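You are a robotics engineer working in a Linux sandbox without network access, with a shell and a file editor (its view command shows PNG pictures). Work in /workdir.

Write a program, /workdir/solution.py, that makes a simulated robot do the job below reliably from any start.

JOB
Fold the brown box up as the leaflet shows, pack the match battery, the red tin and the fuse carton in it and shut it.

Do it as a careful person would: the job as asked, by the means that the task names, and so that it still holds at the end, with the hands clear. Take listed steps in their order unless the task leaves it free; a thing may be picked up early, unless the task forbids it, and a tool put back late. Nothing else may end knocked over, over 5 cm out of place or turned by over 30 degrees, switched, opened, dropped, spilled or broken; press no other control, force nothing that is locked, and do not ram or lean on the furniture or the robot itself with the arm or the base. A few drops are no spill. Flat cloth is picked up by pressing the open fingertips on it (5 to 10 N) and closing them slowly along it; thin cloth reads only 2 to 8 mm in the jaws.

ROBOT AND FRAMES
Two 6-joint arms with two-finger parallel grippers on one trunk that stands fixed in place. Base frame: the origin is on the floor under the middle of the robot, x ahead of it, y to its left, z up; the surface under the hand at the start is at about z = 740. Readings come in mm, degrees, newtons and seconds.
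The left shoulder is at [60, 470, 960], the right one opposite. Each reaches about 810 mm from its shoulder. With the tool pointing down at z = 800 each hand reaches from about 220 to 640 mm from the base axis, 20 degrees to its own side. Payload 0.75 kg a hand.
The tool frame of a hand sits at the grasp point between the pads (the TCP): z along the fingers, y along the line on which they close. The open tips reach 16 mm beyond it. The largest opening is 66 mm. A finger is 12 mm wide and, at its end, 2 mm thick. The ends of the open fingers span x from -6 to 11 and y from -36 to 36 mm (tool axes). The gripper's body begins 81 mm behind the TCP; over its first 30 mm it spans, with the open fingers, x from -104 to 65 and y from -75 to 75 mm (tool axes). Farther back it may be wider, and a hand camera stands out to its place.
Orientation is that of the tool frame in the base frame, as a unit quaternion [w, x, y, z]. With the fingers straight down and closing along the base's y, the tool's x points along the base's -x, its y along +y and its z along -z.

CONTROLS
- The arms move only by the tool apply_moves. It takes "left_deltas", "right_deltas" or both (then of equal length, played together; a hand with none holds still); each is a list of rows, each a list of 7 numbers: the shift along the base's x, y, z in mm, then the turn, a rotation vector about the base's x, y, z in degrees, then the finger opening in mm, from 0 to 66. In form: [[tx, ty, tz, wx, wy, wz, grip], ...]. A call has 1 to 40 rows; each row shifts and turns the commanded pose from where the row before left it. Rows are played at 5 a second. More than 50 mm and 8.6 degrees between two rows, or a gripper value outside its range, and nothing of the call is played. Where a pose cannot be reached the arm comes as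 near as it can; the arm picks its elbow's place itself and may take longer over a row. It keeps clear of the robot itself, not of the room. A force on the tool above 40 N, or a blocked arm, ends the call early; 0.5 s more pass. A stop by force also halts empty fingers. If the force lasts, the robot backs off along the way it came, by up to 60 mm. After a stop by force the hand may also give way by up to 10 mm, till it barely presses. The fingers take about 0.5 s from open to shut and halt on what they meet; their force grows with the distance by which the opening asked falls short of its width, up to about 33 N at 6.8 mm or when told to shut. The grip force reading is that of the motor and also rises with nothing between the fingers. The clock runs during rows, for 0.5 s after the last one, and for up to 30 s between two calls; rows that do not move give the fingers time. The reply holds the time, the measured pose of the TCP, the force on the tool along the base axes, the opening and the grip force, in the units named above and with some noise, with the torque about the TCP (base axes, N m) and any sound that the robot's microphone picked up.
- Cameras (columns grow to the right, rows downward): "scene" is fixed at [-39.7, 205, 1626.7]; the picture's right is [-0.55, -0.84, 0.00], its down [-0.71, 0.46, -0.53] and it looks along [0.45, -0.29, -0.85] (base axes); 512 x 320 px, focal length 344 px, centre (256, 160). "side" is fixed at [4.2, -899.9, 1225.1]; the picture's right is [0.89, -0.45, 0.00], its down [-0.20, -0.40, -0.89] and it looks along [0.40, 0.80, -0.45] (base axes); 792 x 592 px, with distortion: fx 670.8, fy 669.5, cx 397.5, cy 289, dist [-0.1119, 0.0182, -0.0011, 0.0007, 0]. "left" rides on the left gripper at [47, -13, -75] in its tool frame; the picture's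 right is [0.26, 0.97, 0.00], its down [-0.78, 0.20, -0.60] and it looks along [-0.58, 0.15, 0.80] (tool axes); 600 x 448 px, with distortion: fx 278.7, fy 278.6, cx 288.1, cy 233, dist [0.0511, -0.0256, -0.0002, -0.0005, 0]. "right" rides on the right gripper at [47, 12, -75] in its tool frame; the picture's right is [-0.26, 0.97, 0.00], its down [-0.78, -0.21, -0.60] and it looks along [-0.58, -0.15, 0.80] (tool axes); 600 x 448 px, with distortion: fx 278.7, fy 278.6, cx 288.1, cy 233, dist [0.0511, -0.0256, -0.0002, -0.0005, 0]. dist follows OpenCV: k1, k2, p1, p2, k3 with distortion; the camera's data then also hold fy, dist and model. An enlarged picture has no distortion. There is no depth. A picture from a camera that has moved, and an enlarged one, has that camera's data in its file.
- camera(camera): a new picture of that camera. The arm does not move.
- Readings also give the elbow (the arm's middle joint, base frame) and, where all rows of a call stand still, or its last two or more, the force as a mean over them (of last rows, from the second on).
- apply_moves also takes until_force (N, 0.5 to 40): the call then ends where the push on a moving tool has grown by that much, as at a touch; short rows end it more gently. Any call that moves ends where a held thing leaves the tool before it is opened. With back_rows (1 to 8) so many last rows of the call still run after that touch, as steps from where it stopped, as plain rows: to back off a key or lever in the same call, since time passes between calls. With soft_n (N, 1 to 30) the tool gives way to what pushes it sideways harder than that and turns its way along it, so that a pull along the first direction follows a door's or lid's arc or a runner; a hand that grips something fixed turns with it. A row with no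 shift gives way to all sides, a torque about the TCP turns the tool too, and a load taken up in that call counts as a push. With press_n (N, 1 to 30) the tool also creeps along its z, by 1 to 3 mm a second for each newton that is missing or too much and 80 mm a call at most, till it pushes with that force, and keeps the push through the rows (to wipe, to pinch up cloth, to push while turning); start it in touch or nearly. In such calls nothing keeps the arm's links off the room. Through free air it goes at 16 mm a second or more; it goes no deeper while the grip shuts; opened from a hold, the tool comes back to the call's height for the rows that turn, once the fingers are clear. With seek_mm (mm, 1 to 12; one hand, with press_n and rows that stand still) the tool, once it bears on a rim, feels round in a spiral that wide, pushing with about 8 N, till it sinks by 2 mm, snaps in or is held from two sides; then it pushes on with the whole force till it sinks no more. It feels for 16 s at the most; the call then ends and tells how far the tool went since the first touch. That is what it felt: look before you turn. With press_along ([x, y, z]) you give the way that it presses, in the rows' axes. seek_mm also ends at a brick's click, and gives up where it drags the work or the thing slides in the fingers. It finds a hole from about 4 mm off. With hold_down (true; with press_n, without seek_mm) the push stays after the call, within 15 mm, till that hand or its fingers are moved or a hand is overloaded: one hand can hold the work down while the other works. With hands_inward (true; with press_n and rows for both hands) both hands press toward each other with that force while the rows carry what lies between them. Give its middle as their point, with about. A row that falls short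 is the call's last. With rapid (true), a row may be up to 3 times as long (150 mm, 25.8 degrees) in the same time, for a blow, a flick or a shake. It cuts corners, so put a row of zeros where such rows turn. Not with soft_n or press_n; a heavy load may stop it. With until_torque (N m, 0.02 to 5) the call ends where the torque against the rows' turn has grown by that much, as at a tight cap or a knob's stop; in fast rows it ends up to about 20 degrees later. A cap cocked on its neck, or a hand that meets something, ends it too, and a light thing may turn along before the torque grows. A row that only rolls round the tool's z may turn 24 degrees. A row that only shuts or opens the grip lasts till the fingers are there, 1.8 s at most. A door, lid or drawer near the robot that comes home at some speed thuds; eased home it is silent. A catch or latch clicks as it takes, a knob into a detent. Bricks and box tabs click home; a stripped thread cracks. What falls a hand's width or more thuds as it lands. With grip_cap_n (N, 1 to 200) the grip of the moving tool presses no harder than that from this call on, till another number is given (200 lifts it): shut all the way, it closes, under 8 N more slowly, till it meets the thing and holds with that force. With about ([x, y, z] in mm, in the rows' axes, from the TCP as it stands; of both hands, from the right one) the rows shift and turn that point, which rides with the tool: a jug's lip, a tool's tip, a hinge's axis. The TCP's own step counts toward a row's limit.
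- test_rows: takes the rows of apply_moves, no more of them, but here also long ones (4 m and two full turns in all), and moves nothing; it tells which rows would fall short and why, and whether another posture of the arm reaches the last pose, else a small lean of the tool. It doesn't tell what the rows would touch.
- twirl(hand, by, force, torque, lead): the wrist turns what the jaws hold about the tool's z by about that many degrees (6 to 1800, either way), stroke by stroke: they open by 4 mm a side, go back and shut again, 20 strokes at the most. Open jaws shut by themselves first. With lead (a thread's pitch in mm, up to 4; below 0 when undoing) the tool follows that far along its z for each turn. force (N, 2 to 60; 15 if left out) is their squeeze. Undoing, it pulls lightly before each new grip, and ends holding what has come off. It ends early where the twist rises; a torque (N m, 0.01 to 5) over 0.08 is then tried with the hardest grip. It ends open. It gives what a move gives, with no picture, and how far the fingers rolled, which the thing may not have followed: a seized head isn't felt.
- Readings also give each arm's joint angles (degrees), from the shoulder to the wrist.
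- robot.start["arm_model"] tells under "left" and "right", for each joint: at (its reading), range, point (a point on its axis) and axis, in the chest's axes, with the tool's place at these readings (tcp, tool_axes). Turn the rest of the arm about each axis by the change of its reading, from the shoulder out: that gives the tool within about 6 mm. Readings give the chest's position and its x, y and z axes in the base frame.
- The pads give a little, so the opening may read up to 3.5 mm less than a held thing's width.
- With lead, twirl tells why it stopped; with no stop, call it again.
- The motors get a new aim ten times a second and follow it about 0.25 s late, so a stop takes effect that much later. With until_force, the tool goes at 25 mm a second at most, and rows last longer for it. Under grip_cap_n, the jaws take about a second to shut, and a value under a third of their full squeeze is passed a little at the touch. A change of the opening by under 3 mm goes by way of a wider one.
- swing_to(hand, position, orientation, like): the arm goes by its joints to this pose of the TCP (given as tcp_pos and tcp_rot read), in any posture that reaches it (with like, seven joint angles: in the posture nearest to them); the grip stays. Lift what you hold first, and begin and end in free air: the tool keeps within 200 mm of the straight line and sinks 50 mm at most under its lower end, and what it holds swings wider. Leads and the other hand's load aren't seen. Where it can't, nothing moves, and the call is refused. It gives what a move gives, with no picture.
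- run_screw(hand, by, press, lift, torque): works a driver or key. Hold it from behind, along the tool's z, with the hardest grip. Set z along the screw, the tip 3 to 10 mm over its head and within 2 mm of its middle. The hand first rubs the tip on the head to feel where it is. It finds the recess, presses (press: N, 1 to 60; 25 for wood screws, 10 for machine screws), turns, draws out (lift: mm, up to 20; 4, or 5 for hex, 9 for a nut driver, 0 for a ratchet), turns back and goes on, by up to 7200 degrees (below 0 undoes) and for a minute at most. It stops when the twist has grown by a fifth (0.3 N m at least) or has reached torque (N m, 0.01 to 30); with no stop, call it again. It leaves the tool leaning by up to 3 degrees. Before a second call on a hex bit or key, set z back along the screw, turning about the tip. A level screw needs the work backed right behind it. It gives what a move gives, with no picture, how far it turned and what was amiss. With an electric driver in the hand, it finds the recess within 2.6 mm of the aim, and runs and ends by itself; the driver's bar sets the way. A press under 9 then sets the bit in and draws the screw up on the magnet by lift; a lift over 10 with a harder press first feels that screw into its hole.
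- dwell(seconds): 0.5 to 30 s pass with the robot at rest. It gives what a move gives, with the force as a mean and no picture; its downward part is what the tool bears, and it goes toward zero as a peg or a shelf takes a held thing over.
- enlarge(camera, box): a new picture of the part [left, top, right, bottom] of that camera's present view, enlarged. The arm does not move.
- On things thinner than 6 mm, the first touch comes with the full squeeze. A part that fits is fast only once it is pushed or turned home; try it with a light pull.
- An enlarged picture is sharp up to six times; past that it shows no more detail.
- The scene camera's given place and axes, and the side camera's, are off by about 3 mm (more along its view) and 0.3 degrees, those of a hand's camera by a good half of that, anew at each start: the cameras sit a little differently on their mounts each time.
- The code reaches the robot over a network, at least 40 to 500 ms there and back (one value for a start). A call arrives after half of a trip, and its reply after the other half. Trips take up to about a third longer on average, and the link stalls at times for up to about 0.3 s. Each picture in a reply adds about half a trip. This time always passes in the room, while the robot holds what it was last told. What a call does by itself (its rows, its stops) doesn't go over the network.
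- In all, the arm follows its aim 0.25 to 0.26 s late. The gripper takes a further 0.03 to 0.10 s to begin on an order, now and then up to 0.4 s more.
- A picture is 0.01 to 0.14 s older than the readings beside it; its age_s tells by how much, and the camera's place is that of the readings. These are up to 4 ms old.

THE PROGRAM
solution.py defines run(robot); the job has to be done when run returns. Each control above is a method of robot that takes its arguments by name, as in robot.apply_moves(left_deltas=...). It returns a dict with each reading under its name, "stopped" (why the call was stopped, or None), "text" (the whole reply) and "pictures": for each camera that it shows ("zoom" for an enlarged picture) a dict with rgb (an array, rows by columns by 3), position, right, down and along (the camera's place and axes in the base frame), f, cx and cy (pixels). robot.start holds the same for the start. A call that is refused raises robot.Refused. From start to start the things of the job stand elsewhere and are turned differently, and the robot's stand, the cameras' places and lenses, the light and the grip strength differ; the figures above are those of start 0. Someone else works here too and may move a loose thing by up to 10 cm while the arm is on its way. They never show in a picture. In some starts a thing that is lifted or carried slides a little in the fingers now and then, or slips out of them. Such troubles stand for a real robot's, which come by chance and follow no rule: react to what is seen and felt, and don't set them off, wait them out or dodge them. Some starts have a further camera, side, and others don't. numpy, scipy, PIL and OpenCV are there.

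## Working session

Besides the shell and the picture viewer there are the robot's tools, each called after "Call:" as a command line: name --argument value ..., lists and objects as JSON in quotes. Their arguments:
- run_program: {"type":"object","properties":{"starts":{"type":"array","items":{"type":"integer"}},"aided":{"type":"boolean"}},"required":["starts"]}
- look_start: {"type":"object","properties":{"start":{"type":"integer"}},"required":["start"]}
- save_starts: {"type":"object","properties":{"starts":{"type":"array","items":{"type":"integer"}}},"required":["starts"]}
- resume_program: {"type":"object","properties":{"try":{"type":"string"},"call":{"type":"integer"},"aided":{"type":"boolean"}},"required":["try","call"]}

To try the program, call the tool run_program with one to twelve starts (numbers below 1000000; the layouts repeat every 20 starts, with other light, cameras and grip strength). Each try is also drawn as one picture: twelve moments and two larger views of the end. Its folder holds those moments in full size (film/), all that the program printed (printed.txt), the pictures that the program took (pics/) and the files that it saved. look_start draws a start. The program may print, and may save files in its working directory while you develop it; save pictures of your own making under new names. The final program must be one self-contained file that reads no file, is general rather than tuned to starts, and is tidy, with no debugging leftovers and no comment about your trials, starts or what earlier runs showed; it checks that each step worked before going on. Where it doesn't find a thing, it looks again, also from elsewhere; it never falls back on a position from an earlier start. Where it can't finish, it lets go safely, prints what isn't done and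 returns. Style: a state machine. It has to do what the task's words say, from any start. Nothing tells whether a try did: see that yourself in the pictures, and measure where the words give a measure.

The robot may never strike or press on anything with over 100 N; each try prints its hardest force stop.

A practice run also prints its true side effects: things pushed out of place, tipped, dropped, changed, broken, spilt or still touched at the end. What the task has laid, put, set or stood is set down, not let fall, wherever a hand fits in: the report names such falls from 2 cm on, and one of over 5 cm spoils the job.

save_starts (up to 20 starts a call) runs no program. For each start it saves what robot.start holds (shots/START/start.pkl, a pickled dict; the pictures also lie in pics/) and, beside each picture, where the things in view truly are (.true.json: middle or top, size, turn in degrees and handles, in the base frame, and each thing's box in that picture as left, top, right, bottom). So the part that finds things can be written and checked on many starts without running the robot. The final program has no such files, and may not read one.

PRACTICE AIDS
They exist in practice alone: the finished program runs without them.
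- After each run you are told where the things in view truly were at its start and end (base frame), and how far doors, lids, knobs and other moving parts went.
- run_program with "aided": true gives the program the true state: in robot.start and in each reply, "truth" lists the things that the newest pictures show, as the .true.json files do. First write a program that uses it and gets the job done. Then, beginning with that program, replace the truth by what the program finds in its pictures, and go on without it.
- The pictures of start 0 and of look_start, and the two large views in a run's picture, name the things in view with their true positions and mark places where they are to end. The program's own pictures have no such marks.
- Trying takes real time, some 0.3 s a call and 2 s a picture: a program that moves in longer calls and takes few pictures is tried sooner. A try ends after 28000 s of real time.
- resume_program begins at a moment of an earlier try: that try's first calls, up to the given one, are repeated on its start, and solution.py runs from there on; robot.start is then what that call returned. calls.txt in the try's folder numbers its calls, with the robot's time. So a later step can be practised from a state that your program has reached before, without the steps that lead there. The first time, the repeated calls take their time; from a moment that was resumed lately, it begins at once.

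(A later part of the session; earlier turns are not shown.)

```bash
cd /workdir; cat src/a_geom.py src/b_blank.py src/c_arm.py
```

```text
"""Fold the brown box, pack the battery, the tin and the carton in it, and shut it.

Lengths are in mm, angles in degrees and forces in N, in the base frame unless told otherwise.
"""
import re
from copy import copy
from dataclasses import dataclass, field

import cv2
import numpy as np
from scipy import ndimage
from scipy.optimize import least_squares
from scipy.spatial.transform import Rotation

X, Y, Z = np.eye(3)


class Trouble(Exception):
    """A step that cannot be finished."""


# ---------------------------------------------------------------- geometry

def vec(*values):
    return np.array(values, float)


def norm(v):
    return float(np.linalg.norm(v))


def unit(v):
    return np.asarray(v, float) / norm(v)


def cos(angle):
    return np.cos(np.radians(angle))


def sin(angle):
    return np.sin(np.radians(angle))


def atan2(y, x):
    return np.degrees(np.arctan2(y, x))


def wrap(angle, period=360):
    return (angle + period / 2) % period - period / 2


def turn_by(rotation_vector):
    return cv2.Rodrigues(np.radians(np.asarray(rotation_vector, float)))[0]


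def turn_vector(matrix):
    return Rotation.from_matrix(matrix).as_rotvec(degrees=True)


def about_z(angle):
    c, s = cos(angle), sin(angle)
    return np.array([[c, -s, 0], [s, c, 0], [0, 0, 1]])


def about_y(angle):
    c, s = cos(angle), sin(angle)
    return np.array([[c, 0, s], [0, 1, 0], [-s, 0, c]])


def level(azimuth):
    return vec(cos(azimuth), sin(azimuth), 0)


def upright(x_axis):
    """The tool pointing straight down, with its x along x_axis."""
    x = unit(np.asarray(x_axis, float) * [1, 1, 0])
    return np.column_stack([x, np.cross(-Z, x), -Z])


def leaning(turn, toward, angle):
    """The tool at `turn`, tipped so that its fingers point by `angle` toward a level direction."""
    return turn_by(angle * np.cross(unit(toward), Z)) @ turn


# ---------------------------------------------------------------- the blank
# Box frame: u across the box, v toward its front wall, w up from the table.

CARD = 3.0


def mirrored(outline):
    return [(-u, v) for u, v in outline[::-1]]


def symmetric(half):
    return half + mirrored(half)


@dataclass
class Panel:
    parent: str
    pivot: tuple      # a point of its crease on the flat blank
    outward: tuple    # the way that it extends from the crease
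    outline: list

    @property
    def length(self):
        """From the pivot straight out to the edge."""
        points = np.array(self.outline) - self.pivot
        out, aside = points @ self.outward, points @ (-self.outward[1], self.outward[0])
        return max(np.interp(0, *zip(*sorted([(aside[i - 1], out[i - 1]), (aside[i], out[i])])))
                   for i in range(len(out)) if aside[i - 1] * aside[i] < 0)


SIDE = [(101.5, -83), (152, -83), (152, 83), (101.5, 83)]
FRONT_EAR = [(104.5, 83), (150, 83), (150, 124), (140.3, 143.5), (104.5, 143.5)]
BACK_EAR = [(104.5, -83), (104.5, -141), (140.3, -141), (150, -121.5), (150, -83)]
WING = [(97, -295), (139.3, -277.5), (139.3, -190.5), (131, -174), (124, -162), (114, -151),
        (104, -144.5), (97, -143.5)]
PANELS = {
    "base": Panel(None, (0, 0), (0, 1), symmetric([(101.5, -86.5), (101.5, 86.5)])),
    "far side": Panel("base", (101.5, 0), (1, 0), SIDE),
    "near side": Panel("base", (-101.5, 0), (-1, 0), mirrored(SIDE)),
    "far front ear": Panel("far side", (127, 83), (0, 1), FRONT_EAR),
    "near front ear": Panel("near side", (-127, 83), (0, 1), mirrored(FRONT_EAR)),
    "far back ear": Panel("far side", (127, -83), (0, -1), BACK_EAR),
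    "near back ear": Panel("near side", (-127, -83), (0, -1), mirrored(BACK_EAR)),
    "front": Panel("base", (0, 86.5), (0, 1), symmetric([(102.5, 86.5), (102.5, 137.5)])),
    "top": Panel("front", (0, 137.5), (0, 1), symmetric([(98.5, 137.5), (98.5, 144.4)])),
    "inner": Panel("top", (0, 144.4), (0, 1), symmetric(
        [(98.5, 144.4), (95.7, 194), (73.5, 194), (71.5, 197.3), (41, 197.3), (39, 194)])),
    "back": Panel("base", (0, -86.5), (0, -1), symmetric([(101.5, -137.6), (101.5, -86.5)])),
    "lid": Panel("back", (0, -137.6), (0, -1), symmetric([(97, -301), (97, -137.6)])),
    "far wing": Panel("lid", (97, -232), (1, 0), WING),
    "near wing": Panel("lid", (-97, -232), (-1, 0), mirrored(WING)),
    "flap": Panel("lid", (0, -301), (0, -1), symmetric([(80, -344), (91.5, -301)])),
}


@dataclass
class Box:
    centre: np.ndarray    # the middle of the base's underside
    yaw: float
    angle: dict = field(default_factory=lambda: dict.fromkeys(PANELS, 0.0))

    def way(self, u, v, w=0):
        return about_z(self.yaw) @ vec(u, v, w)

    def at(self, u, v, w=0):
        return self.centre + self.way(u, v, w)

    def local(self, point):
        return (point - self.centre) @ about_z(self.yaw)

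    def moved(self, centre, yaw):
        return Box(vec(*centre[:2], self.centre[2]), yaw, dict(self.angle))

    def frames(self):
        """For each panel the turn and shift that take the flat blank's points to their places."""
        frames = {"base": (about_z(self.yaw), self.centre)}
        for name, panel in PANELS.items():
            if panel.parent:
                turn, shift = frames[panel.parent]
                pivot = vec(*panel.pivot, CARD / 2)
                fold = turn_by(self.angle[name] * vec(panel.outward[1], -panel.outward[0], 0))
                frames[name] = turn @ fold, shift + turn @ (pivot - fold @ pivot)
        return frames

    def on(self, name, u, v, w=CARD / 2):
        turn, shift = self.frames()[name]
        return shift + turn @ vec(u, v, w)

    def corners(self):
        """The corners of every panel."""
        return {name: shift + np.array([(u, v, CARD / 2) for u, v in PANELS[name].outline]) @ turn.T
                for name, (turn, shift) in self.frames().items()}


# ---------------------------------------------------------------- arms

JOINTS = [0, 1, 3, 4, 5, 6]                               # the readings that belong to real joints
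JOINT_RANGE = vec([-175, 175], [-104, 69], [2, 178], [-175, 175], [-105, 124], [-172, 172])
JOINT_SLACK = vec(.15, .65, .42, .2, .3, .22)             # how far friction lets a joint trail
JOINT_STIFFNESS = vec(90, 330, 300, 35, 150, 10)          # N m per radian
UPPER_ARM, FOREARM, WRIST = vec(59.55, 0, 300), 300.0, 200.0
TIP = vec(2.5, 0, 16)                                     # between the fingertips, in tool axes
OPEN = 66.0
FULL_GRIP = 200
CLEAR_HEIGHT = 825.0                                      # fingertips pass over the open box here


@dataclass
class Goal:
    """The tool's point `tool` at `point`; what is left out stays as it is.

    The tool then pushes with `force` at its point `bearing` and twists with `torque` (N m).
    """
    point: np.ndarray = None
    turn: np.ndarray = None
    grip: float = None
    force: np.ndarray = (0, 0, 0)
    torque: np.ndarray = (0, 0, 0)
    tool: np.ndarray = tuple(TIP)
    bearing: np.ndarray = None
    rows: int = 1


class Arm:
    """Kinematics and elasticity of one arm."""

    def __init__(self, name, model, chest):
        self.name = name
        self.sign = 1 if name == "right" else -1
        self.shoulder = chest + vec(*model["point"][0][:2], 0)

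    def chain(self, q):
        """The tool's place and turn, and a point and the axis of each joint."""
        s = self.sign
        waist = about_z(s * q[0])
        elbow = self.shoulder + waist @ about_y(q[1]) @ UPPER_ARM
        forearm = waist @ about_y(q[1] + q[2])
        wrist = elbow + FOREARM * forearm[:, 2]
        rolled = forearm @ about_z(s * q[3])
        turn = rolled @ about_y(q[4]) @ about_z(s * q[5])
        points = np.array([self.shoulder, self.shoulder, elbow, wrist, wrist, wrist])
        axes = np.array([s * Z, waist[:, 1], waist[:, 1], s * forearm[:, 2], rolled[:, 1],
                         s * turn[:, 2]])
        return wrist + WRIST * turn[:, 2], turn, points, axes

    def forward(self, q):
        return self.chain(q)[:2]

    def inverse(self, place, turn):
        """The joint angles for a pose of the TCP, or None where it is too far."""
        d = place - WRIST * turn[:, 2] - self.shoulder
        upper, crook = norm(UPPER_ARM), atan2(UPPER_ARM[0], UPPER_ARM[2])
        c = (d @ d - upper ** 2 - FOREARM ** 2) / (2 * upper * FOREARM)
        if abs(c) > 1:
            return None
        bend, waist = np.degrees(np.arccos(c)), atan2(d[1], d[0])
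        lift = (atan2(norm(d[:2]), d[2]) - crook
                - atan2(FOREARM * sin(bend), upper + FOREARM * cos(bend)))
        m = (about_z(waist) @ about_y(lift + bend + crook)).T @ turn
        return vec(self.sign * waist, lift, bend + crook, self.sign * atan2(m[1, 2], m[0, 2]),
                   atan2(norm(m[:2, 2]), m[2, 2]), self.sign * atan2(m[2, 1], -m[2, 0]))

    def give(self, q, point, force, torque):
        """By how much the joints' aims must lead to push and twist like this at a point."""
        _, _, points, axes = self.chain(q)
        moments = np.cross((point - points) / 1000, force) + torque
        return np.degrees((axes * moments).sum(1) / JOINT_STIFFNESS)


class Hand(Arm):
    """Moves one arm, allowing for its joints' offsets, softness and friction."""

    def __init__(self, link, name):
        start = link.robot.start
        super().__init__(name, start["arm_model"][name], vec(*start["chest position"]).round(-1))
        self.link = link
        self.offsets = np.zeros(6)        # true joint angles less their readings
        self.grip = min(OPEN, self.gap)
        self.run = np.zeros(6)            # each joint's last travel in one direction
        self.aim = self.strain = self.lead = self.command = None
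        self.reckon(self.load())

    def reading(self, what):
        return self.link.reply[f"{self.name}_{what}"]

    @property
    def gap(self):
        return self.reading("finger_gap")

    @property
    def squeeze(self):
        return self.reading("gripper_force")

    @property
    def force(self):
        return vec(*self.reading("force"))

    @property
    def read_pose(self):
        w, x, y, z = self.reading("tcp_rot")
        return vec(*self.reading("tcp_pos")), Rotation.from_quat([x, y, z, w]).as_matrix()

    @property
    def joints(self):
        read = vec(*self.reading("joint angles"))[JOINTS]
        finer = self.inverse(*self.read_pose)
        return finer if finer is not None and abs(finer - read).max() < 1.5 else read

    @property
    def pose(self):
        return self.forward(self.joints + self.offsets)

    def at(self, tool=TIP):
        place, turn = self.pose
        return place + turn @ tool

    def load(self):
        """How far the joints' aims lead them, going by the force reading."""
        q = self.joints
        return self.give(q, self.forward(q)[0], -self.force, -vec(*self.reading("torque")))

    def reckon(self, lead, strain=0):
        """Take the arm to be where it reads, its aim leading by friction and strain."""
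        self.aim, self.lead, self.strain = self.joints, lead + np.zeros(6), strain + np.zeros(6)
        self.command = self.aim + self.lead + self.strain

    def reaches(self, point, turn, margin=3, tool=TIP):
        q = self.inverse(point - turn @ tool, turn)
        if q is None:
            return False
        q = q - self.offsets
        return bool(np.all((q > JOINT_RANGE[:, 0] + margin) & (q < JOINT_RANGE[:, 1] - margin)))

    def leaned_to_reach(self, points, turn, tool=TIP):
        """The turn, tipped away from the shoulder by as much as it takes to reach all points."""
        away = (np.mean(points, 0) - self.shoulder) * [1, 1, 0]
        for angle in range(0, 45, 3):
            tipped = leaning(turn, away, angle)
            if all(self.reaches(point, tipped, 6, tool) for point in points):
                return tipped
        raise Trouble(f"the {self.name} hand cannot reach {np.round(points[0])}")

    def steps(self, goal, step, swing):
        """True joint angles on the way to a goal; wide turns go by the joints, within their ranges."""
        q0 = self.aim + self.offsets
        place, turn0 = self.forward(q0)
        point0 = place + turn0 @ goal.tool
        point1 = point0 if goal.point is None else goal.point
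        turn1 = turn0 if goal.turn is None else goal.turn
        q1 = self.inverse(point1 - turn1 @ goal.tool, turn1)
        if q1 is None:
            raise Trouble(f"the {self.name} hand cannot reach {np.round(point1)}")
        change = turn_vector(turn1 @ turn0.T)
        wide = abs(q1[5] - q0[5]) > 100
        angle = max(norm(change), abs(q1[5] - q0[5]) if wide else 0)
        count = int(max(goal.rows, np.ceil(norm(point1 - point0) / step), np.ceil(angle / swing)))
        for part in np.arange(1, count + 1) / count:
            between = q0 + (q1 - q0) * part
            turn = self.forward(between)[1] if wide else turn_by(change * part) @ turn0
            q = self.inverse(point0 + (point1 - point0) * part - turn @ goal.tool, turn)
            yield part, between if q is None else q

    def rows(self, goals, step, swing, friction):
        """The rows for some goals, and for each row the goal that it serves."""
        rows, owners = [], []
        place, turn = self.forward(self.command)
        self.run = np.zeros(6)
        for number, goal in enumerate(goals):
            self.grip = self.grip if goal.grip is None else float(np.clip(goal.grip, 0, OPEN))
            bearing = goal.tool if goal.bearing is None else goal.bearing
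            strain0, lead0 = self.strain, self.lead
            for part, q in list(self.steps(goal, step, swing)):
                tcp, axes = self.forward(q)
                wanted = self.give(q, tcp + axes @ bearing, vec(*goal.force), vec(*goal.torque))
                strain, aim = strain0 + (wanted - strain0) * part, q - self.offsets
                change = aim + strain - self.aim - self.strain
                self.run = np.where(self.run * change < 0, change, self.run + change)
                if friction:
                    self.lead = np.clip(self.lead + 8 * change,
                                        np.minimum(-JOINT_SLACK, .7 * self.lead),
                                        np.maximum(JOINT_SLACK, .7 * self.lead))
                else:
                    self.lead = lead0 * (1 - part)
                self.aim, self.strain, self.command = aim, strain, aim + strain + self.lead
                next_place, next_turn = self.forward(self.command)
                shift, change = next_place - place, turn_vector(next_turn @ turn.T)
                count = int(max(1, np.ceil(norm(shift) / 49), np.ceil(norm(change) / 8.5)))
                rows += [[*(shift / count).tolist(), *(change / count).tolist(), self.grip]] * count
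                owners += [number] * count
                place, turn = next_place, next_turn
        return rows, owners

    def push(self, *goals, step=30, swing=6, friction=False, persist=False, **options):
        """Go on from the last goal, in touch with something. Tells whether all rows ran.

        With `persist`, a panel that slides out of the fingers does not end the move.
        """
        for _ in range(4):
            rows, owners = self.rows(goals, step, swing, friction)
            played = self.link.play(self, rows, **options)
            if played == len(rows):
                return True
            self.reckon(self.load())
            if not (persist and self.link.lost_hold):
                break
            goals = goals[owners[played]:]
        return False

    def bear(self, *goals, **options):
        """Like push, but from where the tool is and with the force that it feels now."""
        self.reckon(0, self.load())
        return self.push(*goals, **options)

    def move(self, *goals, **options):
        """Move through free air."""
        done = self.push(*goals, friction=True, **options)
        if done:
            trailing = np.clip(self.command - self.joints, -JOINT_SLACK, JOINT_SLACK)
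            self.reckon(np.where(abs(self.run) > 3 * JOINT_SLACK, JOINT_SLACK * np.sign(self.run),
                                 trailing))
        return done

    def can(self, *goals):
        """Whether the arm could follow these goals."""
        try:
            rows, _ = copy(self).rows(goals, 48, 8, False)
        except Trouble:
            return False
        reply = self.link.robot.test_rows(**{f"{self.name}_deltas": rows[:40]})
        return "would fall short" not in reply["text"]

    def settle(self, point, turn, tool=TIP, within=1.5):
        """Move through free air, and correct until the tool is there."""
        for _ in range(4):
            self.move(Goal(point, turn, tool=tool))
            if norm(self.at(tool) - point) < within:
                break

    def easiest(self, point, turn):
        """Of a turn and the same one with the fingers swapped, that with the wrist less wound up."""
        def winding(choice):
            q = self.inverse(point - choice @ TIP, choice)
            return np.inf if q is None else abs(q[5])
        return min(turn, turn @ about_z(180), key=winding)

    def rise(self, height):
        point = self.at()
        if point[2] < height:
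            self.reckon(self.load())
            self.move(Goal(vec(*point[:2], height)))

    def travel(self, point, turn, grip=None, tool=TIP):
        """Go up, across and down to a point."""
        here = self.at(tool)
        height = max(CLEAR_HEIGHT, point[2])
        goals = [Goal(vec(*here[:2], height), tool=tool)] if here[2] < height - 15 else []
        goals += [Goal(vec(*point[:2], height), turn, grip, tool=tool), Goal(point, tool=tool)]
        self.move(*goals, step=40, swing=8, grip_cap_n=FULL_GRIP)

    def stay(self, seconds):
        self.link.reply = self.link.robot.dwell(seconds=seconds)


class Link:
    """The robot and its newest readings."""

    def __init__(self, robot):
        self.robot = robot
        self.reply = robot.start
        self.left, self.right = Hand(self, "left"), Hand(self, "right")

    @property
    def lost_hold(self):
        return "left the tool" in self.reply["text"]

    def play(self, hand, rows, **options):
        """Tells how many rows were done."""
        for first in range(0, len(rows), 40):
            self.reply = self.robot.apply_moves(
                **{f"{hand.name}_deltas": rows[first:first + 40]}, **options)
            if self.reply["stopped"] or "out of reach" in self.reply["text"]:
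                row = re.search(r"row (\d+)", self.reply["text"])
                return min(len(rows), first + int(row[1])) - 1 if row else first
        return len(rows)
```

```bash
cd /workdir; cat src/d_sight.py src/z_dev.py my/base.py my/b1.py
```

```text
# ---------------------------------------------------------------- pictures

def sample(image, pixels, outside=0.0):
    return ndimage.map_coordinates(image, [pixels[..., 1], pixels[..., 0]], order=1, cval=outside)


class View:
    """A picture and its camera."""

    def __init__(self, picture, hand=None):
        self.focal = vec(picture["f"], picture.get("fy", picture["f"]))
        self.middle = vec(picture["cx"], picture["cy"])
        self.distortion = vec(*picture.get("dist", [0] * 5))
        self.place = vec(*picture["position"])
        self.axes = np.column_stack([picture[key] for key in ("right", "down", "along")])
        self.hand = hand
        if hand:
            place, turn = hand.read_pose
            self.joints = hand.joints
            self.place, self.axes = (self.place - place) @ turn, turn.T @ self.axes
        self.rgb = cv2.GaussianBlur(picture["rgb"].astype(np.float32), (0, 0), .7)
        red, green, blue = np.moveaxis(self.rgb, 2, 0)
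        self.warmth = red - green
        self.mat = ((green - red > .07 * (green + red) + 2) & (green > 1.1 * blue)).astype(np.float32)
        self.card = ((red > .97 * green) & (red < 2.1 * green) & (blue < .86 * red)
                     & (blue > .22 * red) & (red > 45) & (red - blue > 22)).astype(np.float32)

    def pose(self, errors=None):
        if not self.hand:
            return self.place, self.axes
        errors = self.hand.errors if errors is None else errors
        place, turn = self.hand.forward(self.joints + errors[:6])
        return place + turn @ (self.place + errors[6:9]), turn @ turn_by(errors[9:12]) @ self.axes

    def project(self, points, pose=None):
        """Pixels; points behind or far beside the camera come to lie well outside the picture."""
        place, axes = pose or self.pose()
        seen = (points - place) @ axes
        depth = np.maximum(seen[..., 2], np.linalg.norm(seen[..., :2], axis=-1) / 2.2 + 1e-6)
        x, y = seen[..., 0] / depth, seen[..., 1] / depth
        k1, k2, p1, p2, k3 = self.distortion
        r = np.minimum(x * x + y * y, 2)
        grow = 1 + r * (k1 + r * (k2 + r * k3))
        return self.middle + self.focal * np.stack([x * grow + 2 * p1 * x * y + p2 * (r + 2 * x * x),
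                                                    y * grow + 2 * p2 * x * y + p1 * (r + 2 * y * y)], -1)

    def cover(self, outlines, shrink=1):
        """The part of the picture that these flat polygons fill."""
        mask = np.zeros(np.array(self.mat.shape) // shrink, np.uint8)
        pixels = self.project(np.concatenate(outlines))
        pixels = np.round(((pixels + .5) / shrink - .5) * 16).astype(np.int32)
        for polygon in np.split(pixels, np.cumsum([len(outline) for outline in outlines[:-1]])):
            cv2.fillPoly(mask, [polygon], 1, shift=4)
        return mask

    def edges(self, pixels, normals, reach):
        """Where the card ends and the mat begins, along each normal; NaN where that is not seen."""
        steps = np.arange(-reach - 4, reach + 4.1, .5)
        line = pixels[:, None] + steps[:, None] * normals[:, None]
        warmth, card, mat = (sample(image, line) for image in (self.warmth, self.card, self.mat))
        k = np.arange(8, len(steps) - 9)
        outside = warmth[:, k + 7]
        half = (outside + np.clip(warmth[:, k - 6], 0, -outside)) / 2
        before, after = warmth[:, k] - half, warmth[:, k + 1] - half
        crossing = (before > 0) & (after <= 0) & (card[:, k - 7] > .5) & (mat[:, k + 7] > .5)
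        offsets = np.where(crossing, steps[k] + .5 * before / np.maximum(before - after, 1e-6), np.inf)
        nearest = offsets[np.arange(len(pixels)), abs(offsets).argmin(1)]
        return np.where(np.isfinite(nearest), nearest, np.nan)


def rim_points():
    """Points along the edges of all panels: the panel's number, the point and the outward normal."""
    numbers, points, normals = [], [], []
    for number, panel in enumerate(PANELS.values()):
        corners = np.array(panel.outline, float)
        for a, b in zip(corners, np.roll(corners, -1, 0)):
            count = int(norm(b - a) / 6)
            along = unit(b - a)
            normal = vec(along[1], -along[0]) * np.sign(cv2.contourArea(np.float32(corners), True))
            for part in (np.arange(count) + .5) / max(count, 1):
                numbers.append(number)
                points.append([*(a + (b - a) * part), CARD / 2])
                normals.append([*normal, 0])
    return np.array(numbers), np.array(points), np.array(normals)


RIM_PANEL, RIM, RIM_NORMAL = rim_points()


def panel_frames(box):
    turns, shifts = zip(*box.frames().values())
    return np.array(turns), np.array(shifts)


def placed(frames, panels, points):
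    turns, shifts = frames
    return np.einsum("nij,nj->ni", turns[panels], points) + shifts[panels]


class Outline:
    """Points of the box's outline against the mat, paired with where a view shows them."""

    def __init__(self, view, box, reach):
        frames, pose = panel_frames(box), view.pose()
        turns = frames[0][RIM_PANEL]
        points = placed(frames, RIM_PANEL, RIM)
        face, outward = turns[:, :, 2], np.einsum("nij,nj->ni", turns, RIM_NORMAL)
        tangent = np.cross(face, outward)
        across = np.cross(points - pose[0], tangent)
        across /= np.linalg.norm(across, axis=1, keepdims=True)
        across *= np.sign((across * outward).sum(1, keepdims=True))
        edge = np.sign((across * face).sum(1, keepdims=True)) * CARD / 2
        pixels = view.project(points + edge * face, pose)
        along = view.project(points + edge * face + tangent, pose) - pixels
        normals = along[:, ::-1] * [1, -1] / (np.linalg.norm(along, axis=1, keepdims=True) + 1e-9)
        normals *= np.sign((normals * (view.project(points + edge * face + across, pose) - pixels))
                           .sum(1, keepdims=True))
        covered = view.cover(list(box.corners().values()))
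        free = np.all([sample(covered, pixels + step * normals, 1) == 0 for step in (2, 4, 6)], 0)
        offsets = view.edges(pixels[free], normals[free], reach)
        found = np.isfinite(offsets)
        chosen = np.flatnonzero(free)[found]
        self.view, self.panels, self.normals = view, RIM_PANEL[chosen], normals[chosen]
        self.points = RIM[chosen] + edge[chosen] * Z
        self.pixels = pixels[chosen] + offsets[found, None] * self.normals

    def misses(self, frames, errors=None):
        pixels = self.view.project(placed(frames, self.panels, self.points), self.view.pose(errors))
        return ((self.pixels - pixels) * self.normals).sum(1)

import pickle
np.set_printoptions(precision=1, suppress=True, linewidth=220)
ALLOFFS={15:dict(right=[-0.1,0.26,0.07,0.8,-0.28,-4.22],left=[-0.98,-0.03,-0.54,1.35,2.42,2.3]),18:dict(right=[2.33,-0.4,1.36,-3.08,-4.39,1.56],left=[0.64,0.54,-0.61,-2.61,0.58,-1.19])}
TRUE={'left side':'far side','right side':'near side','left front ear':'far front ear','right front ear':'near front ear','left back ear':'far back ear','right back ear':'near back ear','front wall':'front','wall top':'top','inner wall':'inner','back wall':'back','lid':'lid','left lid wing':'far wing','right lid wing':'near wing','lid flap':'flap'}
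OUT=open('dbg.txt','w'); DEV={'n':0,'ang':{},'z0':738.1}
def say(*a): print(*a,file=OUT,flush=True)
class Spy:
    def __init__(s,robot): s.r=robot; s.start=robot.start; s.Refused=robot.Refused; s.take(robot.start)
    def take(s,r):
        DEV['reply']=r
        for t in r.get('truth',[]):
            if t['name'][10:] in TRUE: DEV['ang'][TRUE[t['name'][10:]]]=t['now']
            else: DEV[t['name']]=t
    def __getattr__(s,k):
        def f(**kw):
            r=getattr(s.r,k)(**kw); DEV['n']+=1; s.take(r)
            extra=[l for l in r['text'].split('\n') if not l.startswith(('left_','right_','chest','clock','left joints','right joints','stops so far','force stops'))]
            if extra and k=='apply_moves': say('   >>',' | '.join(extra)[:240])
            return r
        return f
def true_box():
    t=DEV['brown box']; b=Box(vec(*t['centre'][:2],DEV['z0']),t['yaw']%360-180); b.angle.update(DEV['ang']); return b
def short(n): return ''.join(w[0] for w in n.split()) if ' ' in n else n
def state():
    if 'brown box' not in DEV: return ''
    t=DEV['brown box']; return ' '.join(f'{short(k)}:{v:.0f}' for k,v in DEV['ang'].items() if abs(v)>.8)+f" | {t['centre'][0]:.0f} {t['centre'][1]:.0f} {t['yaw']%360-180:.0f}"+(f" tilt {t['tilt']}" if t['tilt'] else '')
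def note(tag,hand=None,tool=TIP):
    if hand is None or 'brown box' not in DEV: say(DEV['n'],DEV['reply'].get('clock'),tag,state()); return
    b=true_box(); say(DEV['n'],hand.link.reply['clock'],tag,b.local(hand.at(tool)),'F',hand.force@about_z(b.yaw),'g',hand.gap,hand.squeeze,state())
def crease_note(s,tag):
    if 'brown box' not in DEV: say(DEV['n'],tag,s.hand.gap,s.hand.squeeze); return
    h=s.hand; b=true_box(); g=h.gap; M=np.array([s.out,s.axis,Z]); z=h.pose[1][:,2]; H=b.at(*PANELS[s.name].pivot,CARD)
    say(DEV['n'],h.link.reply['clock'],tag,'in',M@(h.at(s.inner(g))-H),'out',(M@(h.at(s.outer(g))-H))[::2],'phi %.0f'%atan2(z@s.out,-z[2]),'F',(M@h.force).round(),'g',g,h.squeeze,s.name,DEV['ang'].get(s.name),state().split('|')[1])
Crease.note=crease_note
_init=Crease.__init__
def _named(s,hand,box,name,*a,**k): s.name=name; _init(s,hand,box,name,*a,**k)
Crease.__init__=_named
def setup(robot,start):
    link=Link(Spy(robot)); DEV['pics']=pickle.load(open(f'/workdir/shots/{start}/start.pkl','rb'))['pictures']
    for h in(link.left,link.right): h.offsets=vec(*ALLOFFS[start][h.name])
    return link
def zoom(link,P,cam='side',w=110):
    p=DEV['pics'][cam]; d=P-p['position']; x=p['f']*(d@p['right'])/(d@p['along'])+p['cx']; y=p['f']*(d@p['down'])/(d@p['along'])+p['cy']
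    link.robot.enlarge(camera=cam,box=[int(x-w),int(y-w*.75),int(x+w),int(y+w*.75)])
def raise_panel(hand,name,along=0,top=50):
    for k in range(3):
        box=true_box(); rest=box.angle[name]; c=Crease(hand,box,name,along); c.land(rest)
        if rest<12:
            if not c.break_in(top): c.leave(); hand.link.robot.camera(camera='scene'); continue
            c.let_back()
        if c.stand_up(): return c
        c.leave()
    raise Trouble(name)
ITEMS=[Item('match battery',(96,34,19),(0,-40,0)),Item('red tin',(50,50,22),(-42,20,0)),Item('fuse carton',(62,42,21),(38,20,0))]
def true_item(it,z0):
    t=DEV[it.name]; it.centre=vec(*t['centre'][:2],z0+t['foot_top_z'][0]-740); it.yaw=t['yaw']+(90 if 'batt' in it.name else 0); return it
SHOW=None
_state=state
def state():
    s=_state()
    if not SHOW or not s: return s
    return ' '.join(f"{short(k)}:{DEV['ang'].get(k,0):.0f}" for k in SHOW)+' |'+s.split('|')[1]
import pickle,sys,time,glob,json
exec(''.join(open(f'/workdir/src/{f}').read() for f in('a_geom.py','b_blank.py','c_arm.py','d_sight.py')))
np.set_printoptions(precision=2,suppress=True,linewidth=200)
class FakeRobot:
    def __init__(s,start): s.start=start
def box_of(truth):
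    T={t['name']:t for t in truth}; t=T['brown box']
    return Box(vec(*t['centre'][:2],740),t['yaw']%360-180)
exec(open('my/base.py').read())
def tau(h,q):
    p,R,pt,ax=h.chain(q)
    masses=[(.8,(pt[1]+pt[2])/2,1),(.75,(pt[2]+pt[4])/2,2),(.9,p-R[:,2]*125-R[:,0]*10,5)]
    return np.array([sum(m*9.81*np.dot(np.cross((c-pt[j])/1000,[0,0,-1]),ax[j]) for m,c,k in masses if j<=k) for j in range(6)])
for run in('004_start18','004_start15'):
    D=pickle.load(open(f'runs/{run}/log.pkl','rb')); link=Link(FakeRobot(D['start'])); box=box_of(D['start']['truth']); views=[]
    for h in(link.left,link.right): h.errors=np.zeros(12); h.prev=None
    for l in D['log']:
        link.reply={**l['reading'],**l['reply']}; h=getattr(link,l['cam']); v=View(l['reply']['pictures'][l['cam']],h); v.tau=tau(h,v.joints); v.age=l['reply']['pictures'][l['cam']]['age_s']
        v.dir=np.zeros(6) if h.prev is None else np.tanh(v.joints-h.prev); h.prev=v.joints; views.append(v)
    true=box.centre.copy(),box.yaw
    def fit(terms,reaches):
        n=12+6*len(terms); sd=np.r_[[1.5,1,1,3,3,3],[1.5]*3,[.17]*3,[.5]*(n-12)]
        x=np.r_[box.centre[:2],box.yaw,0,link.left.errors,np.zeros(n-12),link.right.errors,np.zeros(n-12)]
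        def err(x,v):
            e=x[4:4+n] if v.hand.name=='left' else x[4+n:]; o=e[:12].copy()
            for i,t in enumerate(terms): o[:6]+=e[12+6*i:18+6*i]*t(v)
            return o
        for reach in reaches:
            O=[Outline(v,box,reach) for v in views]
            def res(x):
                f=panel_frames(box.moved(x[:2],x[2])); return np.concatenate([o.misses(f,err(x,o.view))-x[3] for o in O]+[x[4:]/np.r_[sd,sd]*2])
            r=least_squares(res,x,loss='soft_l1',f_scale=max(.7,reach/8),max_nfev=5); x=r.x
            box.centre[:2]=x[:2]; box.yaw=x[2]; link.left.errors=x[4:16]; link.right.errors=x[4+n:16+n]
        m=r.fun[:-2*n]; print('  n',len(m),'med %.2f rms %.2f'%(np.median(abs(m)),np.sqrt(np.mean(np.minimum(m*m,9)))),'box',x[:2]-true[0][:2],x[2]-true[1],'bias',x[3]); print('   L',x[4:4+n],'\n   R',x[4+n:])
        return O,x,err
    t=time.time(); print(run); O,x,err=fit([],(50,30,15,8,5)); print(time.time()-t)
    f=panel_frames(box); print([round(float(np.median(abs(o.misses(f)-x[3]))),1) if len(o.points) else 0 for o in O])
    print('grav'); fit([lambda v:v.tau],(6,))
    print('dir'); fit([lambda v:v.dir],(6,))
    print('sign'); fit([lambda v:np.tanh(v.tau/.05)],(6,))
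    print('cos'); fit([lambda v:sin(v.joints),lambda v:cos(v.joints)],(6,))
```

```bash
cd /workdir; cat src/e_fold.py src/f_pack.py
```

```text
# ---------------------------------------------------------------- folding

LYING = 12.0      # below this angle only friction can lift a panel's edge


class Crease:
    """One hand at a panel whose parent lies flat on the table.

    The inner fingertip stands in the crease and holds the parent down, while the hand rolls
    about it and the outer finger takes the panel's edge along. The card springs back after
    each roll, but less far, so that the next bite is deeper.
    """

    def __init__(self, hand, box, name, along=0.0):
        panel = PANELS[name]
        self.hand, self.length = hand, panel.length
        self.out = box.way(*panel.outward)
        self.axis = np.cross(Z, self.out)
        self.line = box.at(*panel.pivot, CARD) + along * self.axis
        self.straight = hand.easiest(self.line + self.out * self.length / 2, upright(self.axis))
        self.side = np.sign(self.straight[:, 1] @ self.out)
        self.table = box.centre[2]

    def turn(self, roll):
        return turn_by(-roll * self.axis) @ self.straight

    def inner(self, gap):
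        return TIP - self.side * (gap / 2 + 2) * Y

    def outer(self, gap):
        return TIP + self.side * gap / 2 * Y

    @property
    def anchor(self):
        return self.hand.at(self.inner(self.hand.gap))

    def roll(self, angle, press, drag=0, twist=0, grip=None, swing=2, **options):
        goal = Goal(self.anchor, self.turn(angle), grip, -press * Z - drag * self.out,
                    -twist * self.axis, self.inner(self.hand.gap))
        done = self.hand.bear(goal, swing=swing, **options)
        self.note("roll")  #D
        return done

    def spread(self, gap, press, **options):
        """Open or close the fingers while the inner tip stays where it stands."""
        count = int(np.ceil(abs(gap - self.hand.gap) / 9))
        gaps = np.linspace(self.hand.gap, gap, count + 1)[1:]
        done = self.hand.bear(*[Goal(self.anchor, None, g, -press * Z, tool=self.inner(g))
                                for g in gaps], **options)
        self.note("spread")  #D
        return done

    def land(self, rest):
        """Stand the inner tip on the parent, with the outer one over the table beyond the edge."""
        hand, reach = self.hand, self.length * cos(rest)
        gap = min(OPEN, reach + 22)
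        flat, inner, outer = -atan2(CARD, gap), self.inner(gap), self.outer(gap)
        spot = self.line - (gap + 4 - reach) / 2 * self.out
        turn = self.turn(flat - 2.5 if rest < LYING else flat + 2.5)
        hand.travel(spot + (14 + self.length * sin(rest)) * Z, turn, gap, inner)
        hand.settle(spot + 9 * Z, turn, inner)
        if rest < LYING:
            hand.push(Goal(spot + 2 * Z, tool=inner), Goal(force=-14 * Z, tool=outer, rows=2))
            self.table = hand.at(outer)[2]
            self.note("table")  #D
        hand.push(Goal(spot, self.turn(flat + 2.5), tool=inner, rows=2),
                  Goal(force=-14 * Z, tool=inner, rows=2))
        hand.bear(Goal(self.anchor, self.turn(flat + 2.5), force=-14 * Z, tool=inner, rows=2))
        self.note("landed")  #D

    def holds_edge(self, gap):
        return self.hand.gap > gap - 9 and self.hand.squeeze > 5

    def break_in(self, top=50):
        """The first roll, from the flat, where friction alone holds the edge."""
        hand, gap = self.hand, self.length - 2.5
        drop = self.anchor[2] - self.table - .3
        flat = -atan2(CARD - .3, gap) - atan2(drop - CARD + .3, hand.gap)
        hand.push(Goal(None, self.turn(-atan2(drop, hand.gap)), None, -14 * Z,
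                       tool=self.inner(hand.gap)),
                  Goal(None, self.turn(flat), gap, -14 * Z, bearing=self.inner(gap), rows=2))
        self.note("bite")  #D
        self.roll(flat, 26, drag=3)
        self.roll(flat + 2, 26, drag=4, twist=.1, grip=gap - 12, grip_cap_n=15)
        self.roll(flat + 9.5, 26, drag=7, twist=.3, swing=1.5)
        if self.holds_edge(gap):
            self.roll(22, 26, drag=7, twist=.4, swing=1.6, grip_cap_n=22)
        if self.holds_edge(gap):
            self.roll(top, 22, drag=5, twist=.3, swing=3)
        return self.holds_edge(gap)

    def let_back(self):
        """Let the panel spring back, and stand astride it again."""
        self.spread(self.length + 7, 14, grip_cap_n=FULL_GRIP)
        self.roll(-1, 14, swing=5)

    def stand_up(self):
        """From astride a panel that stands off the table to a deep pinch on it."""
        hand, steep = self.hand, self.length * cos(44) - 4
        for _ in range(3):
            self.spread(steep, 18, grip_cap_n=20)
            if hand.gap < steep + 2.5:
                self.spread(0, 10, grip_cap_n=26)
                hand.push(Goal(force=-10 * Z, rows=2))
                self.note("pinch")  #D
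                if hand.gap < 12:
                    return hand.gap > .8
            self.roll(49, 18, drag=3, twist=.3, grip=hand.gap - 8, swing=3.5, grip_cap_n=18)
            self.let_back()
        return False

    def overbend(self, roll, seconds):
        """With a deep pinch, bend the panel past the upright and bring it back."""
        hand, height = self.hand, 6
        foot = hand.at()
        hand.push(Goal(foot, grip=12), grip_cap_n=FULL_GRIP)
        hand.push(Goal(foot + height * Z, self.turn(0)), Goal(grip=0, rows=2), friction=True)
        self.note("deep")  #D
        foot = hand.at() - height * Z

        def bent(angle, **load):
            return Goal(foot + height * (cos(angle) * Z - sin(angle) * self.out), self.turn(angle),
                        **load)

        hand.push(*[bent(roll * part, force=-3 * Z, torque=-.3 * self.axis)
                    for part in (.25, .5, .75, 1)], swing=4, friction=True)
        hand.stay(seconds)
        self.note("over")  #D
        hand.push(*[bent(roll * part) for part in (.66, .33, 0)], friction=True)
        self.note("back")  #D

    def squash(self, angle):
        """From astride the upright panel, stand the inner tip well inside and press the panel over."""
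        hand, inset, wide = self.hand, self.length + 2, self.inner(OPEN)
        foot = vec(*hand.at()[:2], self.line[2])
        spot = foot - inset * self.out
        hand.bear(Goal(foot + 7 * Z, self.turn(0), rows=2), Goal(grip=OPEN, rows=3),
                  grip_cap_n=FULL_GRIP)
        hand.move(Goal(spot + 6 * Z, self.turn(2), tool=wide, rows=2))
        hand.push(Goal(spot, tool=wide), Goal(force=-18 * Z, tool=wide, rows=2))
        self.note("wide")  #D
        anchor = self.anchor
        hinge = anchor + (inset - 2) * self.out - CARD / 2 * Z

        def on_panel(a):
            radius = inset * sin(min(a - 85, 44))
            return (hinge + radius * (cos(a) * self.out + sin(a) * Z)
                    + CARD / 2 * (sin(a) * self.out - cos(a) * Z))

        def anchored(a):
            span = on_panel(a) - anchor
            gap = norm(span) - 2
            return Goal(anchor, self.turn(max(2, atan2(span[2], span @ self.out))), gap, -18 * Z,
                        tool=self.inner(gap))

        hand.bear(Goal(anchor, None, 58, -18 * Z, tool=self.inner(58)),
                  *[anchored(a) for a in (95, 110, 120, 130)], swing=4, persist=True)
        self.note("130")  #D
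        hinge = hinge + hand.at(self.outer(hand.gap)) - on_panel(130)
        hand.push(*[Goal(on_panel(a), self.turn(40), np.interp(a, (137, 150), (28, 15)), -18 * Z,
                         tool=self.outer(np.interp(a, (137, 150), (28, 15))), rows=2)
                    for a in np.linspace(137, angle, 5)], persist=True)
        self.note("squashed")  #D
        hand.push(Goal(on_panel(135), self.turn(42), 30, -8 * Z, tool=self.outer(30), rows=3),
                  *[anchored(a) for a in (115, 95)],
                  Goal(anchor, self.turn(2), OPEN, -8 * Z, tool=wide, rows=2), persist=True)
        self.note("back")  #D

    def pinch(self):
        """From astride the upright panel to a pinch on it."""
        hand = self.hand
        hand.reckon(hand.load())
        hand.move(Goal(self.line + 10 * Z, self.turn(0), 30), Goal(grip=0, rows=2))
        self.note("pinched")  #D

    def leave(self, gap=36):
        hand = self.hand
        hand.bear(Goal(hand.at() + 2 * Z, rows=2), Goal(grip=max(gap, hand.gap), rows=2),
                  grip_cap_n=FULL_GRIP)
        hand.rise(self.line[2] + 75)
        self.note("left")  #D


def twist_ear(hand, box, name, most=164):
    """Pinch an ear from above and swing it in about its crease, well past the square."""
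    across, along = np.sign(PANELS[name].pivot)
    radius, height = 48, 30
    hinge = box.at(102.5 * across, 83 * along, height)

    def swung(angle, flip, lift=0, **more):
        way = box.way(-across * sin(angle), along * cos(angle))
        return Goal(hinge + radius * way + lift * Z, upright(flip * way), **more)

    def winding(flip):
        rolls = [hand.inverse(goal.point - goal.turn @ TIP, goal.turn)[5]
                 for goal in (swung(angle, flip) for angle in np.linspace(-6, most, 10))]
        return abs(np.unwrap(rolls, period=360)).max()

    flip = min((1, -1), key=winding)
    say(name, flip, winding(1), winding(-1))  #D
    first = swung(-6, flip)
    hand.travel(first.point + 32 * Z, first.turn, 44)
    hand.settle(first.point + 28 * Z, first.turn, within=3)
    hand.move(first, swung(-2, flip, grip=20), Goal(grip=0, rows=2), step=14)
    note("held", hand)  #D
    for part in ((15, 30, 45), (60, 75, 90), (105, 120, 135), (150, most)):
        hand.move(*[swung(angle, flip, 2) for angle in part], swing=7.5)
        note("twisted", hand)  #D
    zoom(hand.link, hinge)  #D
    hand.move(*[swung(angle, flip, 1) for angle in (135, 120, 105, 92)], Goal(grip=22, rows=2),
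              swung(92, flip, 45), swing=7.5)
    note("let go", hand)  #D


def slide_blank(hand, box, spot, shift):
    """Press on a spot of the flat blank and draw it along the table."""
    turn = hand.easiest(spot, upright(-X))
    hand.travel(spot + 12 * Z, turn, OPEN)
    hand.settle(spot + 7 * Z, turn, within=3)
    hand.push(Goal(spot), Goal(force=-18 * Z, rows=2))
    target = hand.at() + shift
    for _ in range(2 + int(norm(shift) / 80)):
        rest = (target - hand.at()) * [1, 1, 0]
        if norm(rest) < 6:
            break
        force = -18 * Z + 7 * unit(rest)
        hand.bear(Goal(hand.at(), turn, force=force, rows=2),
                  Goal(hand.at() + unit(rest) * min(80, norm(rest)), force=force), step=10)
    hand.bear(Goal(hand.at(), turn, force=-12 * Z, rows=2))
    hand.bear(Goal(hand.at() + 3 * Z))
    hand.rise(spot[2] + 70)


def carry_box(hand, box, centre, yaw):
    """With the hand holding one of its walls, slide the box to a new place."""
    place, turn = hand.pose
    change, moved = about_z(yaw - box.yaw), box.moved(centre, yaw)
    point, turn = moved.centre + change @ (place - box.centre), change @ turn
    hand.reckon(hand.load())
    hand.move(Goal(point, turn, tool=(0, 0, 0)), step=16, swing=3)
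    return moved



def pinch_wall(hand, box, name, along=0.0, height=10):
    """Take hold of a wall that stands, which also sets it upright."""
    crease = Crease(hand, box, name, along)
    lean = crease.length * cos(box.angle[name]) / 2 * crease.out
    hand.travel(crease.line + lean + 62 * Z, crease.turn(0), 50)
    hand.settle(crease.line + lean + 58 * Z, crease.turn(0), within=4)
    hand.move(Goal(crease.line + lean + height * Z), Goal(crease.line + height * Z, grip=20),
              Goal(grip=0, rows=2), step=20)
    crease.note("pinched")  #D
    return crease


def pin(hand, spot, toward, lean, gap):
    """Press the card onto the table with both fingertips."""
    turn = leaning(upright(toward), toward, lean)
    hand.travel(spot + 70 * Z, turn, gap)
    hand.settle(spot + 9 * Z, turn, within=3)
    hand.push(Goal(spot + 2 * Z), Goal(force=-20 * Z, rows=2))
    note("pinned", hand)  #D


def roll_front(hand, box, along=45):
    """Push the front wall up by its inner wall, roll that over the ears and pinch it home."""
    out = box.way(0, 1)
    straight = hand.easiest(box.at(0, 86, 20), upright(box.way(1, 0)))
    side = np.sign(straight[:, 1] @ out)

    def bent(front, top, inner):
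        state = box.moved(box.centre, box.yaw)
        state.angle.update(front=front, top=top, inner=inner)
        return state

    def pushing(angles, lean, gap, press=0):
        return Goal(bent(*angles).on("inner", along, 186, 0), leaning(straight, -out, lean), gap,
                    -press * Z, tool=TIP - side * gap / 2 * Y)

    def astride(angles, height, press):
        span = bent(*angles).on("front", along, 86.5 + height, 0) - bent(*angles).on("inner", along, 186, 0)
        return pushing(angles, atan2(-span[2], span @ out), norm(span), press)

    first = pushing((0, 0, box.angle["inner"]), 42, 0)
    first.point = first.point + 22 * out
    hand.travel(first.point, first.turn, 0, first.tool)
    hand.settle(first.point, first.turn, first.tool, within=3)
    note("behind", hand, first.tool)  #D
    hand.move(pushing((0, 0, 52), 42, 0), pushing((15, 5, 62), 42, 0),
              *[pushing((15 + 5 * k, 9, 70 + 1.4 * k), 42 - 2.2 * k, 4.8 * k) for k in range(1, 11)],
              step=5, swing=3)
    def show(): note("roll", hand, TIP - side * hand.gap / 2 * Y)
    show()
    for ang, h, press in (((78, 8, 82), 42, 3), ((90, 8, 82), 42, 3), ((91, 8, 100), 38, 6), ((91, 8, 115), 32, 8), ((91, 10, 128), 25, 8), ((91, 15, 135), 20, 8), ((91, 30, 130), 17, 6), ((91, 50, 120), 14, 3), ((91, 70, 110), 12, 0)):
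        g = astride(ang, h, press); g.rows = 3
        hand.push(g, persist=True); say(ang, box.local(g.point), g.grip)
        show()
    hand.push(Goal(grip=0, rows=3)); show()

# ---------------------------------------------------------------- the things to pack

@dataclass
class Item:
    name: str
    size: tuple               # length, width and height
    berth: tuple              # its place in the box, and the way its length lies there
    centre: np.ndarray = None  # the middle of its underside
    yaw: float = 0.0           # the way its length lies

    @property
    def round(self):
        return self.size[0] == self.size[1]


GRASP_HEIGHT = 4.0    # of the fingertips over the underside


def grasps(hand, item):
    """The ways to hold an item across its width, the more upright ones first."""
    away = atan2(*(item.centre - hand.shoulder)[1::-1])
    yaws = away + vec(0, 30, -30, 60, -60, 90) if item.round else [item.yaw]
    point = item.centre + GRASP_HEIGHT * Z
    for pitch in (0, 8, -8, 16, -16):
        for yaw in yaws:
            turn = hand.easiest(point, leaning(upright(level(yaw)), level(yaw), pitch))
            if hand.reaches(point, turn, 2) and hand.reaches(point + 70 * Z, turn, 2):
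                yield turn


def pick_up(hand, item, turn):
    """Tells whether the item is in the hand."""
    point = item.centre + GRASP_HEIGHT * Z
    hand.travel(point + 40 * Z, turn, OPEN)
    hand.settle(point + 28 * Z, turn, within=2.5)
    hand.move(Goal(point), step=12)
    note("around", hand)  #D
    hand.move(Goal(grip=0, rows=4), grip_cap_n=18)
    note("gripped", hand)  #D
    if not holds(hand, item):
        return False
    hand.move(Goal(point + 75 * Z), step=20)
    return holds(hand, item)


def holds(hand, item):
    return abs(hand.gap - item.size[1]) < 6 and hand.squeeze > 4


def put_down(hand, item, turn, spot, yaws):
    """Carry the held item over a spot, turn it one of the given ways, and set it down."""
    point = spot + GRASP_HEIGHT * Z
    choices = [about_z(yaw - item.yaw + half) @ turn for yaw in yaws for half in (0, 180)]
    turn = min((choice for choice in choices if hand.reaches(point, choice, 1)),
               key=lambda choice: abs(hand.inverse(point - choice @ TIP, choice)[5]))
    hand.move(Goal(point + 72 * Z, turn), step=25)
    hand.settle(point + 30 * Z, turn, within=3)
    hand.move(Goal(point + 4 * Z), Goal(point - Z), step=8)
    note("set", hand)  #D
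    hand.bear(Goal(hand.at(), grip=min(OPEN, item.size[1] + 14), rows=3), grip_cap_n=FULL_GRIP)
    hand.rise(spot[2] + 80)


# ---------------------------------------------------------------- the lid

class Lid:
    """The right hand raises the lid from behind and braces it, the left one tucks the flap in."""

    def __init__(self, link, box):
        self.left, self.right, self.box = link.left, link.right, box
        self.ahead = box.way(0, 1)

    def bent(self, back, lid, flap=None):
        state = self.box.moved(self.box.centre, self.box.yaw)
        state.angle.update(back=back, lid=lid, flap=flap or self.box.angle["flap"])
        return state

    def on_lid(self, back, lid, distance):
        return self.bent(back, lid).on("lid", 0, PANELS["lid"].pivot[1] - distance, 0)

    def rolled(self, hand, roll):
        """Closing along the box's length, with the fingers pointing ahead by `roll`."""
        straight = hand.easiest(self.box.at(0, -60, 60), upright(self.box.way(1, 0)))
        return leaning(straight, self.ahead, roll)

    def finger(self, hand, gap, ahead):
        """The tip of the finger that is ahead (1) or behind (-1)."""
        return TIP + ahead * np.sign(self.rolled(hand, 0)[:, 1] @ self.ahead) * gap / 2 * Y

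    def astride(self, hand, behind, ahead, **more):
        span = ahead - behind
        return Goal((ahead + behind) / 2, self.rolled(hand, atan2(span[2], span @ self.ahead)),
                    norm(span), **more)

    def hold_box(self):
        hand, spot = self.left, self.box.at(-101.5, 46, 43)
        turn = leaning(hand.easiest(spot, upright(self.ahead)), -self.ahead, 50)
        hand.travel(spot + 45 * Z, turn, 26)
        hand.settle(spot + 30 * Z, turn, within=2.5)
        hand.move(Goal(spot), Goal(grip=0, rows=3), step=12)
        note("held", hand)  #D
        return hand.gap > .8

    def release_box(self):
        hand = self.left
        hand.bear(Goal(hand.at(), grip=20, rows=3))
        hand.move(Goal(hand.at() + self.box.way(0, 10, 14)), Goal(hand.at() + self.box.way(0, 80, 50)))

    def lift(self):
        """Raise the lid by its flap, far enough for it to stay off the table."""
        hand = self.right
        pinch_wall(hand, self.box, "flap", height=18)

        def held(back, lid, flap):
            return Goal(self.bent(back, lid, flap).on("flap", 0, -301 - 19),
                        self.rolled(hand, 90 - back - lid - flap))

        arc = [held(8, 0, 82), held(20, 0, 72), held(33, 2, 64), held(45, 5, 60), held(56, 10, 58)]
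        hand.move(*arc, step=20)
        note("lifted", hand)  #D
        hand.move(arc[3], arc[2], held(24, 0, 68), Goal(grip=36, rows=3), step=20)
        hand.move(Goal(hand.at() + 55 * Z - 15 * self.ahead))
        note("let go", hand)  #D

    def raise_from_behind(self):
        hand, turn = self.right, self.rolled(self.right, 62)
        start = self.box.at(0, -330, 34)
        hand.move(Goal(self.box.at(0, -345, 150), grip=0), Goal(start + 30 * Z, turn), step=40, swing=8)
        hand.settle(start, turn, within=3)
        note("behind", hand)  #D
        hinge = self.box.at(0, -86.5)
        def polar(angle, radius):
            return Goal(hinge + radius * (sin(angle) * Z - cos(angle) * self.ahead))

        for part in ([polar(10, 192), polar(25, 188), polar(40, 184), polar(55, 180), polar(70, 172)],
                     [Goal(self.box.at(0, v, w)) for v, w in ((-160, 110), (-154, 60), (-146, 30))]):
            hand.move(*part, step=15)
            self.left.link.robot.camera(camera="scene"); note("raise", hand)  #D
        for part in ((32, 40), (48, 56), (64, 72), (80, 88, 93)):
            hand.move(*[polar(angle, 60) for angle in part], step=5)
            self.left.link.robot.camera(camera="scene"); note("raise", hand)  #D

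    def braced(self, lid, distance, height, **more):
        return self.astride(self.right, self.bent(90, lid).on("back", 0, -86.5 - height, 0),
                            self.on_lid(90, lid, distance), **more)

    def fold_over(self):
        hand = self.right
        tip, flatter = hand.at(), self.rolled(hand, 44)
        hand.move(Goal(tip, flatter), Goal(tip, flatter, 32, tool=self.finger(hand, 32, 1), rows=3))
        self.left.link.robot.camera(camera="scene"); note("open", hand)  #D
        for state in ((45, 22, 34), (54, 35, 33), (61, 44, 32)):
            hand.move(self.braced(*state, rows=4), persist=True)
            self.left.link.robot.camera(camera="scene"); note("fold", hand)  #D

    def tucking(self, lid, flap, farther=0):
        """`farther` makes up for the box giving way."""
        return self.astride(self.left, self.on_lid(90, lid, 143 - farther),
                            self.bent(90, lid, flap).on("flap", 0, -301 - 23, farther), rows=3)

    def pressing(self, lid, gap, **more):
        return Goal(self.on_lid(90, lid, 143), self.rolled(self.left, 0), gap,
                    tool=self.finger(self.left, gap, -1), **more)

    def tuck(self):
        hand, rest = self.left, self.box.angle["flap"]
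        first = self.pressing(46, OPEN)
        hand.travel(first.point + 15 * Z, first.turn, OPEN, first.tool)
        hand.settle(first.point, first.turn, first.tool, within=2.5)
        for goal in (self.pressing(56, OPEN, rows=3), self.pressing(66, OPEN, rows=3), self.tucking(66, rest - 12),
                     self.tucking(65, 82), self.tucking(65, 103, 5), self.tucking(66, 103, 12), self.tucking(78, 103, 12), self.tucking(80, 100, 3),
                     self.pressing(80, 36, rows=5), self.pressing(90, 36, rows=4)):
            hand.move(goal, persist=True)
            self.left.link.robot.camera(camera="scene"); note("tuck", hand); note("   R", self.right)  #D
            zoom(hand.link, self.box.at(0, 40, 60), w=130)  #D
        hand.push(Goal(force=-15 * Z, rows=3))
        self.left.link.robot.camera(camera="scene"); note("home", hand)  #D
```

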